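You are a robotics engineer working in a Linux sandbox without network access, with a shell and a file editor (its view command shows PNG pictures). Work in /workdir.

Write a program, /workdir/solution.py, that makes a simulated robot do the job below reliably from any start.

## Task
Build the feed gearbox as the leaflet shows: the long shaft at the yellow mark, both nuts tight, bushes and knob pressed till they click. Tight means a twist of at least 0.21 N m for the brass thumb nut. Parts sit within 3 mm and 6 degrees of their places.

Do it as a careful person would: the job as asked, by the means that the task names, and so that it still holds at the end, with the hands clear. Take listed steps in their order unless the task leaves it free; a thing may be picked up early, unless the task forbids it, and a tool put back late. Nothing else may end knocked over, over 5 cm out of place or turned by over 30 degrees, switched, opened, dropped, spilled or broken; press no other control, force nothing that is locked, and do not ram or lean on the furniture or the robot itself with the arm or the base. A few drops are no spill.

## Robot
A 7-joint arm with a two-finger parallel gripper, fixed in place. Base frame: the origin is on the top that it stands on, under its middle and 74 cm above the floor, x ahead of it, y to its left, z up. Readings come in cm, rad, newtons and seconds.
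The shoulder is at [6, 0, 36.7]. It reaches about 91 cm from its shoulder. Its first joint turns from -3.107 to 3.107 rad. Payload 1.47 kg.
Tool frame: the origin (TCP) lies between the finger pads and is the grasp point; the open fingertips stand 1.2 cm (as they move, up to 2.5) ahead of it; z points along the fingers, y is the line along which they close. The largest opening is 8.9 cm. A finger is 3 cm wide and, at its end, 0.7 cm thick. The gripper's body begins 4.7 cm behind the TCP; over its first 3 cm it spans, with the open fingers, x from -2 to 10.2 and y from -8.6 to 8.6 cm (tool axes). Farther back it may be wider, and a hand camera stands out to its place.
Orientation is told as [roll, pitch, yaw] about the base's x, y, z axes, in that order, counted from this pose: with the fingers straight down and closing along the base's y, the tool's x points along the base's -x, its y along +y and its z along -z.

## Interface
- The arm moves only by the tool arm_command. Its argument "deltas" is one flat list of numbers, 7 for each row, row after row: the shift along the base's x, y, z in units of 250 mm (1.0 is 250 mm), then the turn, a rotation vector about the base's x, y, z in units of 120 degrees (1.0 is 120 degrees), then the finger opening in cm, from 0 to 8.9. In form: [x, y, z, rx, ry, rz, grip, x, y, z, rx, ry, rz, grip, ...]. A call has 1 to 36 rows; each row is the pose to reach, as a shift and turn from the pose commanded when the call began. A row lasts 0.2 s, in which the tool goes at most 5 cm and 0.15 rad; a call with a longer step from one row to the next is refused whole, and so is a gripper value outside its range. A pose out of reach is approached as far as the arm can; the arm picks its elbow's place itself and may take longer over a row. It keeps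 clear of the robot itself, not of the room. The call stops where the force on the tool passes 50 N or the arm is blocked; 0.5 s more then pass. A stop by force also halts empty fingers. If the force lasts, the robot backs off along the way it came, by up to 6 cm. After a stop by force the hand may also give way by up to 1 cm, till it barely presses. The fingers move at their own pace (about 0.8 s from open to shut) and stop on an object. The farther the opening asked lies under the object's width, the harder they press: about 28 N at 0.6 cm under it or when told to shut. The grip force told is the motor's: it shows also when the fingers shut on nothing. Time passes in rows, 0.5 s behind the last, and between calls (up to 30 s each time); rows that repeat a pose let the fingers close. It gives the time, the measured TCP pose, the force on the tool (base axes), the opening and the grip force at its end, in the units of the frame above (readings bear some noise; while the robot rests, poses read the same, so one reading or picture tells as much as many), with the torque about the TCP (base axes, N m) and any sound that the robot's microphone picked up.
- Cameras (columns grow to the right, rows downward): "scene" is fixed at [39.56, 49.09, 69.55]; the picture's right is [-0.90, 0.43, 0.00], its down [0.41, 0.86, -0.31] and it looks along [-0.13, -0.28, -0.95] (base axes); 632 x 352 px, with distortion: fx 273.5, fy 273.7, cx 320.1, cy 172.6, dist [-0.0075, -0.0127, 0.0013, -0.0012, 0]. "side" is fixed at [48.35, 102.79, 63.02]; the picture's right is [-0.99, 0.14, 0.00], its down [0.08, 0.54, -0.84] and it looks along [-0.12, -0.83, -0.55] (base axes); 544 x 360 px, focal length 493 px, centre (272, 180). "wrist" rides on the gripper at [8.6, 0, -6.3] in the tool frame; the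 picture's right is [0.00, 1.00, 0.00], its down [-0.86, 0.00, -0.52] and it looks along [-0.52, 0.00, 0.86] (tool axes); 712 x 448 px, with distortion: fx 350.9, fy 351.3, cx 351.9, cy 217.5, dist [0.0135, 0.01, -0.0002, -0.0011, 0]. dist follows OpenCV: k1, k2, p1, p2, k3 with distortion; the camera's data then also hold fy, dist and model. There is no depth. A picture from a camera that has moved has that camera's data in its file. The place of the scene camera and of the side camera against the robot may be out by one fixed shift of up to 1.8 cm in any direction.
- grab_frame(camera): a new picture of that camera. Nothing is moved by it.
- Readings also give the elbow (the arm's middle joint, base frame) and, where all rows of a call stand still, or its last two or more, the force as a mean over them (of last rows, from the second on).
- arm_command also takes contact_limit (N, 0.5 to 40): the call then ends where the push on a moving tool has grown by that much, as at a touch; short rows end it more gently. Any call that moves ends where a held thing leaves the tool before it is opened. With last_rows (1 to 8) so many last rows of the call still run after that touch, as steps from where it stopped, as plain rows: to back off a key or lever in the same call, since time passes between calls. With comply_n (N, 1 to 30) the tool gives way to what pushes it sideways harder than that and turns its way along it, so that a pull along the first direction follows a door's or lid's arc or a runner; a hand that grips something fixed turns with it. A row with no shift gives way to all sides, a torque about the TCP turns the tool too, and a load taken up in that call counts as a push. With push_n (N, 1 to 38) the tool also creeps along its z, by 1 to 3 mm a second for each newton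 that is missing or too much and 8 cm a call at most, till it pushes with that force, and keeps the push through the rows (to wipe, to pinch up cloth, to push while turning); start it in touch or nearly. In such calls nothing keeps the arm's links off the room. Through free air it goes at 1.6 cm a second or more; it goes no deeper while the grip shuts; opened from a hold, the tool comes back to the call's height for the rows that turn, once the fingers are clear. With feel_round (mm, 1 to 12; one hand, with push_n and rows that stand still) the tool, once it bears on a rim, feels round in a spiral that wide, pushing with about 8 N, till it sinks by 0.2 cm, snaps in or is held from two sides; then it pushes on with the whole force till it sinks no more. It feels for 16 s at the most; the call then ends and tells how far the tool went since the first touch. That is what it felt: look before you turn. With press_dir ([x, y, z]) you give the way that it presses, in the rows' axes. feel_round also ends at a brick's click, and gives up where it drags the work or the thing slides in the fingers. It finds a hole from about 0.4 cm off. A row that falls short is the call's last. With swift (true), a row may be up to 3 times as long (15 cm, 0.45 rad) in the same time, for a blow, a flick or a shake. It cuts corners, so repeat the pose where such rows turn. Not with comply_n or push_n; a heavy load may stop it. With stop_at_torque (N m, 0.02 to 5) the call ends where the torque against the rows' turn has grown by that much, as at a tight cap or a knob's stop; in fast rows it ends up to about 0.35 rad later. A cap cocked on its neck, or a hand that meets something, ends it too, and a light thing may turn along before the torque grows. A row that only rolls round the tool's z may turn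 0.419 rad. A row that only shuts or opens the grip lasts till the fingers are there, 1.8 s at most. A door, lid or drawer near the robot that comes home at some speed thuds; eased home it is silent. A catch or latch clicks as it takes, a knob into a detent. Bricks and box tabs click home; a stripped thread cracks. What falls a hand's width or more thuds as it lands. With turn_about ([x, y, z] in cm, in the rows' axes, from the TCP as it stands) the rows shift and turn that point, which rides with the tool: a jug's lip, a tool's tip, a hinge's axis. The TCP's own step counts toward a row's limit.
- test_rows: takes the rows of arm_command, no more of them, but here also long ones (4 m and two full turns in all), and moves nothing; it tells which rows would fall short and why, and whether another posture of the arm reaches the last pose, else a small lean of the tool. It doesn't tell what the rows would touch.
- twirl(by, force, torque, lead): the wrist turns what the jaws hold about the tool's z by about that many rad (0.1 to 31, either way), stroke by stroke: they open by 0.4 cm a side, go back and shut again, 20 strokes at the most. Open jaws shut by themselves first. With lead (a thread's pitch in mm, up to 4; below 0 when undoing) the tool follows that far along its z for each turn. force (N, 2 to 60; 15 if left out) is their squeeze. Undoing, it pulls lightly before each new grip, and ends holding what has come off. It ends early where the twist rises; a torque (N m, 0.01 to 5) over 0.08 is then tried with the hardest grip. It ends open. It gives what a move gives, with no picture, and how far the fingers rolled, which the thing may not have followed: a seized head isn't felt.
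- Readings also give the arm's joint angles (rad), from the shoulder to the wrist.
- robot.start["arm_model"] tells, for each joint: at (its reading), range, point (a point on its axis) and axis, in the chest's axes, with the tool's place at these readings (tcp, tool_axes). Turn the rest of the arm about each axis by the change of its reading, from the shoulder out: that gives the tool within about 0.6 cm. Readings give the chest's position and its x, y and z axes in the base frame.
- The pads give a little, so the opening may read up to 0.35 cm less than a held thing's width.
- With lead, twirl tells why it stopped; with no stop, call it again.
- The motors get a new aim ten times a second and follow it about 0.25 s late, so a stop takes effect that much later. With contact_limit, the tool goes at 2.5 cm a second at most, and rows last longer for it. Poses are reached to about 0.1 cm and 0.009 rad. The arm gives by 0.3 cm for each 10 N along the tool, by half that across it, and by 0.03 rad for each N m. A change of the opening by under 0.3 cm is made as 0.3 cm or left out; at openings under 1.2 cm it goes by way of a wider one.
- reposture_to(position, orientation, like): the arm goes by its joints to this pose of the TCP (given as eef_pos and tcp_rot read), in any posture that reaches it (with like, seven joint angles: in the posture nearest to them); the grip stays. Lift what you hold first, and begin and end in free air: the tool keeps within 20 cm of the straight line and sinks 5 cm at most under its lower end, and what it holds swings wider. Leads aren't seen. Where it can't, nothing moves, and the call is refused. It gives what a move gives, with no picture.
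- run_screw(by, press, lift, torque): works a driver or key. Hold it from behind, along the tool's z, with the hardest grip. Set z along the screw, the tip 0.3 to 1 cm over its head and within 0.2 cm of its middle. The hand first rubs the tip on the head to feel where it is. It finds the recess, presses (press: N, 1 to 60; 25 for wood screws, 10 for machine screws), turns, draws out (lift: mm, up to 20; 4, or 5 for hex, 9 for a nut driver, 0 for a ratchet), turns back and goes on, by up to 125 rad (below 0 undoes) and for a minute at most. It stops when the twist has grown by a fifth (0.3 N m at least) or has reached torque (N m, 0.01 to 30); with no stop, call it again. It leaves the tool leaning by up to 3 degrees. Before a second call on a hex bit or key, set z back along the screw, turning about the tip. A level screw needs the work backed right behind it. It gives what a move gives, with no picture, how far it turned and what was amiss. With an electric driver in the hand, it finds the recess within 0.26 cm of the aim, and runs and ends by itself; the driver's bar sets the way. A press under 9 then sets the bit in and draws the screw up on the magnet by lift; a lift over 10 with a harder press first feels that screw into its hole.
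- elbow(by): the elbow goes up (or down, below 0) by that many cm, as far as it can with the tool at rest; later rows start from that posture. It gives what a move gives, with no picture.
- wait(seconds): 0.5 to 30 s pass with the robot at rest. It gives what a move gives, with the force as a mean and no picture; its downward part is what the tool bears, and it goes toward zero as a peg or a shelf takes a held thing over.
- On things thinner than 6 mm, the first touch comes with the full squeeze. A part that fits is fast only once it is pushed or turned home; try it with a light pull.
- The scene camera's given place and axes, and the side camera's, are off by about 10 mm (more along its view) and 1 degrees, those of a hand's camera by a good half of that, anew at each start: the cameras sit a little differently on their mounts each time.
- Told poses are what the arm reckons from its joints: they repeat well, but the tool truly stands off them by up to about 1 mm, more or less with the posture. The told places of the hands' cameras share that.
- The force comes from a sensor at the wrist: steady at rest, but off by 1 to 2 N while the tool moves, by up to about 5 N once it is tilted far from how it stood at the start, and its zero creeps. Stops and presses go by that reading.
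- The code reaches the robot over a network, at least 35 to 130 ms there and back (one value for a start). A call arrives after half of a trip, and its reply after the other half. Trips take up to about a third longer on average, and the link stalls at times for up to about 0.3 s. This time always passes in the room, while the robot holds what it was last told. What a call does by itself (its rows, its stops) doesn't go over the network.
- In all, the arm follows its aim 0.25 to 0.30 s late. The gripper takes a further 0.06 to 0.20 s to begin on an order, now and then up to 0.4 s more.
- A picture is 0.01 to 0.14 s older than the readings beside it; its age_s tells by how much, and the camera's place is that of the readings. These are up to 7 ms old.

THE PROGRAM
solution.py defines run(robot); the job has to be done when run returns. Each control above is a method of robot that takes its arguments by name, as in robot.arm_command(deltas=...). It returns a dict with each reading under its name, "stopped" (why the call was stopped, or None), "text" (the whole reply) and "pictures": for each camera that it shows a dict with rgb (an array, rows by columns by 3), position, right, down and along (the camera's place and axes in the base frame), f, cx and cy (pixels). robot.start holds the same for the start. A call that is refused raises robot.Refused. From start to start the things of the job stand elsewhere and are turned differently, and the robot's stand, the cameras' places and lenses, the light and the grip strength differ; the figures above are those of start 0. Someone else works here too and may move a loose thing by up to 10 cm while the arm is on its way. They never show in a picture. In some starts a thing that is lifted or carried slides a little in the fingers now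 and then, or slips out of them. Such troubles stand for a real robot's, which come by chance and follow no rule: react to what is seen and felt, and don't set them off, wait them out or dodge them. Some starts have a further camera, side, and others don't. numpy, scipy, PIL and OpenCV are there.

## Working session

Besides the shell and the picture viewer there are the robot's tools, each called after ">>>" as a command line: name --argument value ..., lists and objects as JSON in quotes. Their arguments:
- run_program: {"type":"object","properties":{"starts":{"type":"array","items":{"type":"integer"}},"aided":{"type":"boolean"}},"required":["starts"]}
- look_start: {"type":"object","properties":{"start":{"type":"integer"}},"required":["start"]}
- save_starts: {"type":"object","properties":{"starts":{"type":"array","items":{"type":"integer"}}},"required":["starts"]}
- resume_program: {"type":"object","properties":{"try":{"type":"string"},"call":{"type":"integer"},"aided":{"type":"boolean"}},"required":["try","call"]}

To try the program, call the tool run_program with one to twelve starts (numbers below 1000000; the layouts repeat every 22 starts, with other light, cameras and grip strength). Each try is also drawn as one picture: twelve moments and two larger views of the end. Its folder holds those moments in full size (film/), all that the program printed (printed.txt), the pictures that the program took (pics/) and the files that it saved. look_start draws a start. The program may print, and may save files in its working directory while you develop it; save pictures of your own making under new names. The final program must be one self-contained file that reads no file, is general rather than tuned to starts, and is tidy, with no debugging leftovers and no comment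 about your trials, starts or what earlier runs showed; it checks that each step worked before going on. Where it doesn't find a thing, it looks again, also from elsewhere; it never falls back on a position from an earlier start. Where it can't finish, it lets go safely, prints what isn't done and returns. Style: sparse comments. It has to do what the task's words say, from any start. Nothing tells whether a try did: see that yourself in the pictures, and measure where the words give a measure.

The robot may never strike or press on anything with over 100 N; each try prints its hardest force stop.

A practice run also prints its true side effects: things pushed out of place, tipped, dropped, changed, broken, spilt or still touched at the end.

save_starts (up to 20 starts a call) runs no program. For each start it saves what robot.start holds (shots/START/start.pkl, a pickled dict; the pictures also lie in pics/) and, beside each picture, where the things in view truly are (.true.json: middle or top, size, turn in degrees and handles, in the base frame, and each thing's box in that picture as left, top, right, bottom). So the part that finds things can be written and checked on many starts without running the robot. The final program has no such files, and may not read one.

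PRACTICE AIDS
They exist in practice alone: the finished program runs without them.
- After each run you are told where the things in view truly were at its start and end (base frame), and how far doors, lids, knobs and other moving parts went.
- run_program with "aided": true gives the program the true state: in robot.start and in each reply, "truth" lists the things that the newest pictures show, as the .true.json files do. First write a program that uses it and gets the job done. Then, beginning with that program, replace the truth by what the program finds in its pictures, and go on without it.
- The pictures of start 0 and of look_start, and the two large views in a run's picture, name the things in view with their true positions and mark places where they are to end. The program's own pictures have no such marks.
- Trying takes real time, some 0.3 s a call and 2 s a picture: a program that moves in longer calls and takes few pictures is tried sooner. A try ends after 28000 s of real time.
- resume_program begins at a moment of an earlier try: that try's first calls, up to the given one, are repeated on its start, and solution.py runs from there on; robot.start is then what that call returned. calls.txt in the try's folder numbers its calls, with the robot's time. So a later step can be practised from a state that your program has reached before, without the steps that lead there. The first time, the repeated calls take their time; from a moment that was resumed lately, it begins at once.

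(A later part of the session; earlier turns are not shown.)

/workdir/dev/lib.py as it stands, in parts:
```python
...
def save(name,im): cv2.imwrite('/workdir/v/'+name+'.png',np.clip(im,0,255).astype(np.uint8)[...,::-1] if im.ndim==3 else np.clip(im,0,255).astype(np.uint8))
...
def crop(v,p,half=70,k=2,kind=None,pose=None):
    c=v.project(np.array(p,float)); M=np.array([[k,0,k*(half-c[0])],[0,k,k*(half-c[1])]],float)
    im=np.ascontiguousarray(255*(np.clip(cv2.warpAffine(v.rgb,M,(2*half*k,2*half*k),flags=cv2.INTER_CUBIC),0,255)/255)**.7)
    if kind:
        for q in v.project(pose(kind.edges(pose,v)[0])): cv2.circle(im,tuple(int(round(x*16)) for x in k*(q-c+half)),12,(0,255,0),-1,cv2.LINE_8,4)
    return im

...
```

```bash
cd /workdir && grep -n "count, spacing" -B25 -A45 src/f_hand.py
```

```text
255-            hold = held_as(part, grip, tool)
256-            key = tuple(np.r_[width, hold.p, hold.R[0]].round(2))
257-            if key not in costs:
258-                depth = bite(kind, grip, hold)
259-                sound = depth > (-0.08 * width if covered else 0.22) and sunk(tool, width) <= 0
260-                costs[key] = 12 * max(0, 0.55 - depth) + later(hold, width) if sound else math.inf
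261-            if costs[key] == math.inf:
262-                return None
263-            yield costs[key]
264-            extras = (1.6, 1.1) if grip.endwise else (1.1, 0.6)
265-            gaps = {extra: min(gauge(tool(hand_points(width + extra))), 0.7) for extra in extras}
266-            extra = max(gaps, key=lambda extra: gaps[extra] + 0.5 * extra)
267-            gap = min(gaps[extra], gauge(tool(hand_points(width))))
268-            if gap < 0.08:
269-                return None
270-            yield 5 * max(0, 0.7 - gap) + 2 * (extras[0] - extra)
271-            low = levels.max() - tool(0, 0, fingertip(width))[2] + 1.2
272-            back, rest = tool.R[:, 2] / tool.R[2, 2], max(HOVER - levels.min() - low, 0.8)
273-            for first, second in [(UP, UP), (UP, back)] + [(back, back)] * bool(levels.min() < 0.3):
274-                path = [tool.moved(first * low + second * rest * share) for share in (0, 0.5, 1)]
275-                clear = all(gauge(pose(hand_points(width + extra))) > 0.15 for pose in path)
276-                if clear and self.can_follow(tool, path[0], path[-1]):
277-                    return Grasp(grip, tool, path[0], path[-1], width + extra)
278-
279-        plain = part.standing and not covered
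280:        count, spacing = (3, 1.5) if kind.bar else (2, 0.4) if plain else (4, 0.4)
281-        offsets = np.arange(-count, count + 1) * spacing
282-        tilts = TILTS if plain else np.r_[TILTS, STEEP_TILTS]
283-        depths = (0, 0.4, -0.28) if part.stray else (0,)
284-        return cheapest(option(*choice) for choice in product(grips(part), headings(part), tilts, offsets, depths))
285-
286-    def plan_shove(self, part):
287-        """The best push with closed fingers: the hand's poses over, at and after it, and the push as a pose."""
288-        gauge, points = self.bench.gauge(part), hand_points(0)
289-        hull, middle = part.pose(part.kind.hull), part.pose(part.kind.middle)
290-        low, high = np.percentile(hull[:, 2], [0, 100])
291-        body = hull[hull[:, 2] > low + 0.2]
292-
293-        @lru_cache(None)
294-        def outcome(bearing, length):
295-            way = yawed(bearing)[:, 0]
296-            end = middle + way * length
297-            blocked = min(gauge(body + way * far) for far in np.arange(0.5, length)) < min(gauge(body), 0) - 0.1
298-            if blocked or self.bench.lookup(self.bench.top, end[None])[0] < 5:
299-                return math.inf
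300-            repeats = sum(norm(old.p - middle) < 3 and old.R[:, 0] @ way > 0.8 for old in self.missed)
301-            return 0.3 * length + 6 * (2 - gauge(body + way * length)) + 3 * repeats + 0.5 * max(
302-                0, norm((end - SHOULDER)[:2]) - 66)
303-
304-        def option(bearing, length, turn, tilt, aside, level):
305-            if level > high - low - 0.2 or outcome(bearing, length) == math.inf:
306-                return None
307-            yield outcome(bearing, length) + abs(aside) + level + 8 * tilt
308-            way, across = yawed(bearing).T[:2]
309-            axes = tool_axes(bearing + turn, tilt)
310-            start = Pose(middle * [1, 1, 0] + across * aside - axes[:, 2] * fingertip(0), axes)
311-            start = start.moved(UP * (low + level - start(points)[:, 2].min()))
312-            tips = start(points)[start(points)[:, 2] < high + 0.2]
313-            start = start.moved(way * ((hull @ way).min() - (tips @ way).max() - 0.5))
314-            end = start.moved(way * (length + 0.5))
315-            path = [start.moved(way * far) for far in np.arange(0, length + 1)]
316-            path += [start.moved(UP * z) for z in (2, 5, 9)]
317-            clear = within_reach(start) and within_reach(end) and all(gauge(tool(points)) > 0.12 for tool in path)
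318-            if clear and self.can_follow(path[-1], start, end):
319-                return path[-1], start, end, Pose(middle, yawed(bearing))
320-
321-        bearings = math.atan2(*part.pose.R[1::-1, 2]) + np.arange(24) * PI / 12
322-        stances = np.arange(4) * PI / 2, (0, 0.4, 0.6, 0.9), (0, 0.6, -0.6, 1.2, -1.2), (0.15, 0.5, 1.1)
323-        return cheapest(option(*choice) for choice in product(bearings, (2.5, 5, 9), *stances))[1]
324-
325-    def shove(self, part):
```

```bash
cd /workdir && sed -i 's/else (2, 0.4) if plain else (4, 0.4)/else (2, 0.4) if plain else (5 if covered else 4, 0.4)/' src/f_hand.py && grep -n "count, spacing" src/f_hand.py && dev/final.sh && cp solution.py old/final4.py && cp -r src old/src11 && python3 -c "import ast;ast.parse(open('solution.py').read())" && wc -l solution.py && diff old/final3.py solution.py
```

```text
280:        count, spacing = (3, 1.5) if kind.bar else (2, 0.4) if plain else (5 if covered else 4, 0.4)
1974 lines; longest 120
unused globals set()
undefined set()
1974 solution.py
764a765,770
> def under_stand(points):
>     """Whether the plate of the robot's stand hangs over any of these points."""
>     points = np.atleast_2d(points)
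>     return bool(((distance(points * [1, 1, 0] + 8 * UP, STAND[0]) < 0.2) & (points[:, 2] < 10.5)).any())
> 
> 
1345c1351
<         levels = part.pose(kind.hull)[:, 2]
---
>         levels, covered = part.pose(kind.hull)[:, 2], under_stand(part.pose(kind.middle))
1360c1366
<                 sound = depth > 0.22 and sunk(tool, width) <= 0
---
>                 sound = depth > (-0.08 * width if covered else 0.22) and sunk(tool, width) <= 0
1380c1386,1387
<         count, spacing = (3, 1.5) if kind.bar else (2, 0.4) if part.standing else (4, 0.4)
---
>         plain = part.standing and not covered
>         count, spacing = (3, 1.5) if kind.bar else (2, 0.4) if plain else (5 if covered else 4, 0.4)
1382c1389
<         tilts = TILTS if part.standing else np.r_[TILTS, STEEP_TILTS]
---
>         tilts = TILTS if plain else np.r_[TILTS, STEEP_TILTS]
1459c1466
<         if not -0.35 < arm.width - width < 0.3:
---
>         if not (-0.54 if under_stand(part.pose.p) else -0.35) < arm.width - width < 0.3:
1538,1540c1545,1548
<         arm = self.arm
<         arm.move(arm.aim.moved(UP * 1.5), 0.75)
<         tops = [arm.aim.moved(way * max(height - arm.aim.p[2], 0)) for way in (UP, arm.aim.R[:, 2] / arm.aim.R[2, 2])]
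---
>         arm, back = self.arm, self.arm.aim.R[:, 2] / self.arm.aim.R[2, 2]
>         ways = [back] if under_stand(arm.aim(hand_points(round(arm.width, 1)))) else [UP, back]
>         arm.move(arm.aim.moved(ways[0] * 1.5), 0.75)
>         tops = [arm.aim.moved(way * max(height - arm.aim.p[2], 0)) for way in ways]
1701c1709
<         view = self.hand.look_at(top, 28 if part.kind.bar else 23)
---
>         view = self.hand.look_at(top, 28 if part.kind.bar else 23, pitch=45 if under_stand(top) else 88)
```

>>> run_program --starts '[130,133,136,139,142,145]'

```text
start 130: the program ran to its end; ended at 2093 s after 999 calls; force stops 0; side effects: none; picture: runs/039_start130/film.png
truly, at the start (base frame, cm): long gear shaft middle [72.5, -15.5, 5.1], turned 180.0 degrees; shaft washer middle [30.5, -15.5, 2.1], turned 180.0 degrees; short gear shaft middle [77.3, -15.5, 4.1], turned 180.0 degrees; shaft washer middle [25.0, -15.5, 2.1], turned 180.0 degrees; short gear shaft middle [67.7, -15.5, 4.1], turned 180.0 degrees; shaft washer middle [19.5, -15.5, 2.1], turned 180.0 degrees; small gear middle [34.5, 2.5, 0.8], turned 4.0 degrees; large gear middle [17.9, 1.2, 0.8], turned 165.0 degrees; small gear middle [74.1, -5.1, 0.8], turned 31.0 degrees; large gear middle [30.1, -6.1, 0.8], turned 65.0 degrees; gear spacer middle [55.8, -15.3, 0.8], turned 134.0 degrees; gear spacer middle [50.1, 9.9, 0.8], turned -122.0 degrees; gear bridge middle [54.8, 1.6, 0.5], turned 173.0 degrees; flanged bush middle [81.6, 0.9, 1.2], turned 127.0 degrees; flanged bush middle [64.4, -11.0, 1.2], turned 12.0 degrees; flanged bush middle [65.9, -6.1, 1.2], turned 10.0 degrees
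truly, at the end (base frame, cm): long gear shaft middle [53.0, -7.5, 5.5], turned -165.0 degrees; shaft washer middle [53.0, -7.5, 6.7], turned 156.0 degrees; short gear shaft middle [45.0, -7.5, 4.5], turned -164.0 degrees; shaft washer middle [49.0, -7.6, 6.7], turned -157.0 degrees; short gear shaft middle [49.0, -7.5, 4.5], turned -162.0 degrees; shaft washer middle [45.0, -7.5, 6.7], turned -157.0 degrees; small gear middle [49.0, -7.5, 5.7], turned 18.0 degrees; large gear middle [45.0, -7.5, 5.7], turned -164.0 degrees; small gear middle [53.0, -7.5, 4.1], turned 15.0 degrees; large gear middle [49.0, -7.5, 4.1], turned 17.0 degrees; gear spacer middle [45.0, -7.5, 4.1], turned 134.0 degrees; gear spacer middle [53.0, -7.5, 5.7], turned -147.0 degrees; gear bridge middle [49.0, -7.5, 7.5], turned 180.0 degrees; flanged bush middle [45.0, -7.5, 2.2], turned 177.0 degrees; flanged bush middle [53.0, -7.5, 2.2], turned -71.0 degrees; flanged bush middle [49.0, -7.5, 2.2], turned 5.0 degrees
Trying the bush again, as the arm was stopped on its way.
Trying the bush again, as the bush slipped out of the fingers.
Trying the bush again, as the arm was stopped on its way.
The gearbox is built.

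start 133: the program ran to its end; ended at 1717 s after 787 calls; force stops 0; side effects: none; picture: runs/039_start133/film.png
truly, at the start (base frame, cm): long gear shaft middle [62.2, 33.2, 5.1], turned -135.0 degrees; shaft washer middle [32.5, 3.5, 2.1], turned -135.0 degrees; short gear shaft middle [65.6, 36.6, 4.0], turned -135.0 degrees; shaft washer middle [28.6, -0.3, 2.1], turned -135.0 degrees; short gear shaft middle [58.8, 29.9, 4.0], turned -135.0 degrees; shaft washer middle [24.7, -4.2, 2.1], turned -135.0 degrees; small gear middle [22.5, 27.8, 0.8], turned -138.0 degrees; large gear middle [18.6, 8.4, 0.8], turned -123.0 degrees; small gear middle [50.8, 41.0, 0.8], turned -38.0 degrees; large gear middle [28.7, 11.7, 0.8], turned -159.0 degrees; gear spacer middle [58.6, 50.0, 0.8], turned -163.0 degrees; gear spacer middle [15.0, -4.2, 0.8], turned 134.0 degrees; gear bridge middle [33.7, 34.4, 0.5], turned 78.0 degrees; flanged bush middle [78.3, 37.4, 1.2], turned 117.0 degrees; flanged bush middle [68.4, 33.2, 1.2], turned -159.0 degrees; flanged bush middle [54.1, 26.2, 1.2], turned 51.0 degrees
truly, at the end (base frame, cm): long gear shaft middle [42.8, 25.1, 5.5], turned -119.0 degrees; shaft washer middle [42.8, 25.1, 6.7], turned -114.0 degrees; short gear shaft middle [37.1, 19.4, 4.4], turned -122.0 degrees; shaft washer middle [39.9, 22.3, 6.7], turned -141.0 degrees; short gear shaft middle [39.9, 22.3, 4.5], turned -111.0 degrees; shaft washer middle [37.1, 19.5, 6.7], turned -86.0 degrees; small gear middle [42.8, 25.1, 4.1], turned -179.0 degrees; large gear middle [37.1, 19.5, 5.7], turned -122.0 degrees; small gear middle [39.9, 22.3, 5.7], turned -51.0 degrees; large gear middle [39.9, 22.3, 4.1], turned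 9.0 degrees; gear spacer middle [37.1, 19.4, 4.1], turned -48.0 degrees; gear spacer middle [42.8, 25.1, 5.7], turned 157.0 degrees; gear bridge middle [39.9, 22.3, 7.5], turned 45.0 degrees; flanged bush middle [37.1, 19.5, 2.2], turned 120.0 degrees; flanged bush middle [39.9, 22.3, 2.2], turned -79.0 degrees; flanged bush middle [42.8, 25.1, 2.2], turned 61.0 degrees
Trying the bush again, as the bush could not be lifted.
Trying the small gear again, as the small gear slipped out of the fingers.
Trying the thumb nut again, as the thumb nut did not come tight.
The gearbox is built.

start 136: the program ran to its end; ended at 1466 s after 640 calls; force stops 0; side effects: none; picture: runs/039_start136/film.png
truly, at the start (base frame, cm): long gear shaft middle [72.4, -15.5, 5.1], turned 180.0 degrees; shaft washer middle [30.4, -15.5, 2.1], turned 180.0 degrees; short gear shaft middle [77.2, -15.5, 4.1], turned 180.0 degrees; shaft washer middle [24.9, -15.5, 2.1], turned 180.0 degrees; short gear shaft middle [67.6, -15.5, 4.1], turned 180.0 degrees; shaft washer middle [19.4, -15.5, 2.1], turned 180.0 degrees; small gear middle [26.3, -1.1, 0.8], turned -35.0 degrees; large gear middle [16.8, -5.8, 0.8], turned -147.0 degrees; small gear middle [62.9, -7.1, 0.8], turned -17.0 degrees; large gear middle [43.9, -18.7, 0.8], turned 64.0 degrees; gear spacer middle [71.5, 1.8, 0.8], turned 13.0 degrees; gear spacer middle [58.8, 12.3, 0.8], turned -78.0 degrees; gear bridge middle [47.4, 1.8, 0.5], turned 170.0 degrees; flanged bush middle [85.8, -11.0, 1.2], turned 159.0 degrees; flanged bush middle [65.5, -1.1, 1.2], turned 82.0 degrees; flanged bush middle [69.4, -5.5, 1.2], turned -98.0 degrees
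truly, at the end (base frame, cm): long gear shaft middle [52.9, -7.5, 5.5], turned -165.0 degrees; shaft washer middle [52.9, -7.5, 6.7], turned -166.0 degrees; short gear shaft middle [44.9, -7.5, 4.5], turned -166.0 degrees; shaft washer middle [48.8, -7.5, 6.7], turned -156.0 degrees; short gear shaft middle [48.9, -7.5, 4.5], turned -166.0 degrees; shaft washer middle [44.9, -7.6, 6.7], turned -135.0 degrees; small gear middle [48.9, -7.5, 5.7], turned -47.0 degrees; large gear middle [44.9, -7.6, 5.7], turned -106.0 degrees; small gear middle [52.8, -7.5, 4.1], turned -45.0 degrees; large gear middle [48.9, -7.5, 4.1], turned 72.0 degrees; gear spacer middle [52.9, -7.5, 5.7], turned -2.0 degrees; gear spacer middle [44.8, -7.5, 4.1], turned -89.0 degrees; gear bridge middle [48.8, -7.5, 7.5], turned -180.0 degrees; flanged bush middle [44.9, -7.5, 2.2], turned 154.0 degrees; flanged bush middle [52.9, -7.5, 2.2], turned 67.0 degrees; flanged bush middle [48.9, -7.5, 2.2], turned -113.0 degrees
Trying the large gear again, as the arm was stopped on its way.
The gearbox is built.

start 139: the program ran to its end; ended at 1570 s after 754 calls; force stops 0; side effects: none; picture: runs/039_start139/film.png
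truly, at the start (base frame, cm): long gear shaft middle [65.7, 36.7, 5.1], turned -135.0 degrees; shaft washer middle [36.0, 7.0, 2.1], turned -135.0 degrees; short gear shaft middle [69.1, 40.1, 4.1], turned -135.0 degrees; shaft washer middle [32.1, 3.1, 2.1], turned -135.0 degrees; short gear shaft middle [62.3, 33.3, 4.1], turned -135.0 degrees; shaft washer middle [28.2, -0.8, 2.1], turned -135.0 degrees; small gear middle [20.6, 23.0, 0.8], turned 127.0 degrees; large gear middle [17.7, 6.3, 0.8], turned -134.0 degrees; small gear middle [38.4, 38.9, 0.8], turned -8.0 degrees; large gear middle [32.9, 25.2, 0.8], turned 121.0 degrees; gear spacer middle [45.1, 54.1, 0.8], turned 120.0 degrees; gear spacer middle [44.0, 17.9, 0.8], turned 112.0 degrees; gear bridge middle [44.8, 9.7, 0.5], turned 45.0 degrees; flanged bush middle [64.8, 51.6, 1.2], turned -54.0 degrees; flanged bush middle [56.5, 29.9, 1.2], turned -35.0 degrees; flanged bush middle [58.8, 40.7, 1.2], turned 81.0 degrees
truly, at the end (base frame, cm): long gear shaft middle [46.2, 28.5, 5.5], turned -118.0 degrees; shaft washer middle [46.2, 28.5, 6.7], turned -65.0 degrees; short gear shaft middle [40.5, 22.9, 4.5], turned -120.0 degrees; shaft washer middle [43.4, 25.7, 6.7], turned -76.0 degrees; short gear shaft middle [43.4, 25.7, 4.5], turned -115.0 degrees; shaft washer middle [40.5, 22.9, 6.7], turned -104.0 degrees; small gear middle [43.4, 25.7, 5.7], turned 125.0 degrees; large gear middle [40.5, 22.9, 5.7], turned -120.0 degrees; small gear middle [46.2, 28.5, 4.1], turned 3.0 degrees; large gear middle [43.4, 25.8, 4.1], turned 5.0 degrees; gear spacer middle [46.2, 28.6, 5.7], turned 102.0 degrees; gear spacer middle [40.5, 22.9, 4.1], turned 28.0 degrees; gear bridge middle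 [43.4, 25.7, 7.5], turned 45.0 degrees; flanged bush middle [40.6, 22.9, 2.2], turned -62.0 degrees; flanged bush middle [46.2, 28.6, 2.2], turned -25.0 degrees; flanged bush middle [43.4, 25.7, 2.2], turned 67.0 degrees
Trying the bush again, as the bush slipped out of the fingers.
The gearbox is built.

start 142: the program ran to its end; ended at 1446 s after 617 calls; force stops 0; side effects: none; picture: runs/039_start142/film.png
truly, at the start (base frame, cm): long gear shaft middle [62.2, 33.2, 5.1], turned -135.0 degrees; shaft washer middle [32.5, 3.5, 2.1], turned -135.0 degrees; short gear shaft middle [65.6, 36.6, 4.0], turned -135.0 degrees; shaft washer middle [28.6, -0.3, 2.1], turned -135.0 degrees; short gear shaft middle [58.8, 29.9, 4.0], turned -135.0 degrees; shaft washer middle [24.7, -4.2, 2.1], turned -135.0 degrees; small gear middle [20.2, 19.6, 0.8], turned -126.0 degrees; large gear middle [18.8, 5.6, 0.8], turned -116.0 degrees; small gear middle [51.2, 24.9, 0.8], turned -81.0 degrees; large gear middle [29.4, 8.8, 0.8], turned 37.0 degrees; gear spacer middle [38.1, 46.4, 0.8], turned -117.0 degrees; gear spacer middle [31.9, 23.8, 0.8], turned -26.0 degrees; gear bridge middle [32.2, 30.1, 0.5], turned -135.0 degrees; flanged bush middle [75.6, 43.0, 1.2], turned -34.0 degrees; flanged bush middle [44.0, 36.6, 1.2], turned 29.0 degrees; flanged bush middle [53.5, 39.5, 1.2], turned -104.0 degrees
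truly, at the end (base frame, cm): long gear shaft middle [42.8, 25.1, 5.5], turned -121.0 degrees; shaft washer middle [42.8, 25.1, 6.7], turned -125.0 degrees; short gear shaft middle [37.1, 19.5, 4.4], turned -120.0 degrees; shaft washer middle [39.9, 22.3, 6.7], turned -86.0 degrees; short gear shaft middle [40.0, 22.3, 4.4], turned -123.0 degrees; shaft washer middle [37.1, 19.5, 6.7], turned -85.0 degrees; small gear middle [39.9, 22.3, 5.7], turned -123.0 degrees; large gear middle [37.1, 19.4, 5.7], turned -61.0 degrees; small gear middle [42.8, 25.1, 4.1], turned 0.0 degrees; large gear middle [40.0, 22.3, 4.1], turned 117.0 degrees; gear spacer middle [42.7, 25.1, 5.7], turned -147.0 degrees; gear spacer middle [37.2, 19.5, 4.1], turned 58.0 degrees; gear bridge middle [39.9, 22.3, 7.5], turned -135.0 degrees; flanged bush middle [37.1, 19.5, 2.2], turned -38.0 degrees; flanged bush middle [42.8, 25.1, 2.2], turned 19.0 degrees; flanged bush middle [39.9, 22.3, 2.2], turned -115.0 degrees
Trying the thumb nut again, as the thumb nut did not come tight.
The gearbox is built.

start 145: the program ran to its end; ended at 1375 s after 614 calls; force stops 0; side effects: none; picture: runs/039_start145/film.png
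truly, at the start (base frame, cm): long gear shaft middle [62.2, 33.2, 5.1], turned -135.0 degrees; shaft washer middle [32.5, 3.5, 2.1], turned -135.0 degrees; short gear shaft middle [65.6, 36.6, 4.0], turned -135.0 degrees; shaft washer middle [28.6, -0.3, 2.1], turned -135.0 degrees; short gear shaft middle [58.8, 29.9, 4.0], turned -135.0 degrees; shaft washer middle [24.7, -4.2, 2.1], turned -135.0 degrees; small gear middle [26.5, 12.9, 0.8], turned -136.0 degrees; large gear middle [21.8, 2.0, 0.8], turned -141.0 degrees; small gear middle [48.6, 44.2, 0.8], turned -69.0 degrees; large gear middle [41.2, 10.9, 0.8], turned -163.0 degrees; gear spacer middle [71.8, 41.2, 0.8], turned -147.0 degrees; gear spacer middle [32.4, -6.9, 0.8], turned 59.0 degrees; gear bridge middle [29.8, 26.7, 0.5], turned 59.0 degrees; flanged bush middle [51.8, 50.7, 1.2], turned -109.0 degrees; flanged bush middle [61.4, 38.2, 1.2], turned -163.0 degrees; flanged bush middle [38.2, 39.4, 1.2], turned 33.0 degrees
truly, at the end (base frame, cm): long gear shaft middle [42.8, 25.1, 5.5], turned -119.0 degrees; shaft washer middle [42.7, 25.1, 6.7], turned -114.0 degrees; short gear shaft middle [37.1, 19.5, 4.4], turned -120.0 degrees; shaft washer middle [39.9, 22.2, 6.7], turned -114.0 degrees; short gear shaft middle [39.9, 22.3, 4.5], turned -117.0 degrees; shaft washer middle [37.1, 19.5, 6.7], turned -93.0 degrees; small gear middle [42.8, 25.1, 4.1], turned -179.0 degrees; large gear middle [37.1, 19.4, 5.7], turned -119.0 degrees; small gear middle [39.9, 22.2, 5.7], turned -56.0 degrees; large gear middle [39.9, 22.2, 4.1], turned -117.0 degrees; gear spacer middle [42.8, 25.1, 5.7], turned -147.0 degrees; gear bridge middle [39.9, 22.3, 7.5], turned 45.0 degrees; flanged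 bush middle [37.1, 19.5, 2.2], turned -129.0 degrees; flanged bush middle [39.9, 22.3, 2.2], turned -93.0 degrees; flanged bush middle [42.8, 25.1, 2.2], turned 15.0 degrees; brass thumb nut middle [46.0, 28.4, 8.7], turned 136.0 degrees
Trying the bush again, as the bush is not where it was.
The gearbox is built.
```

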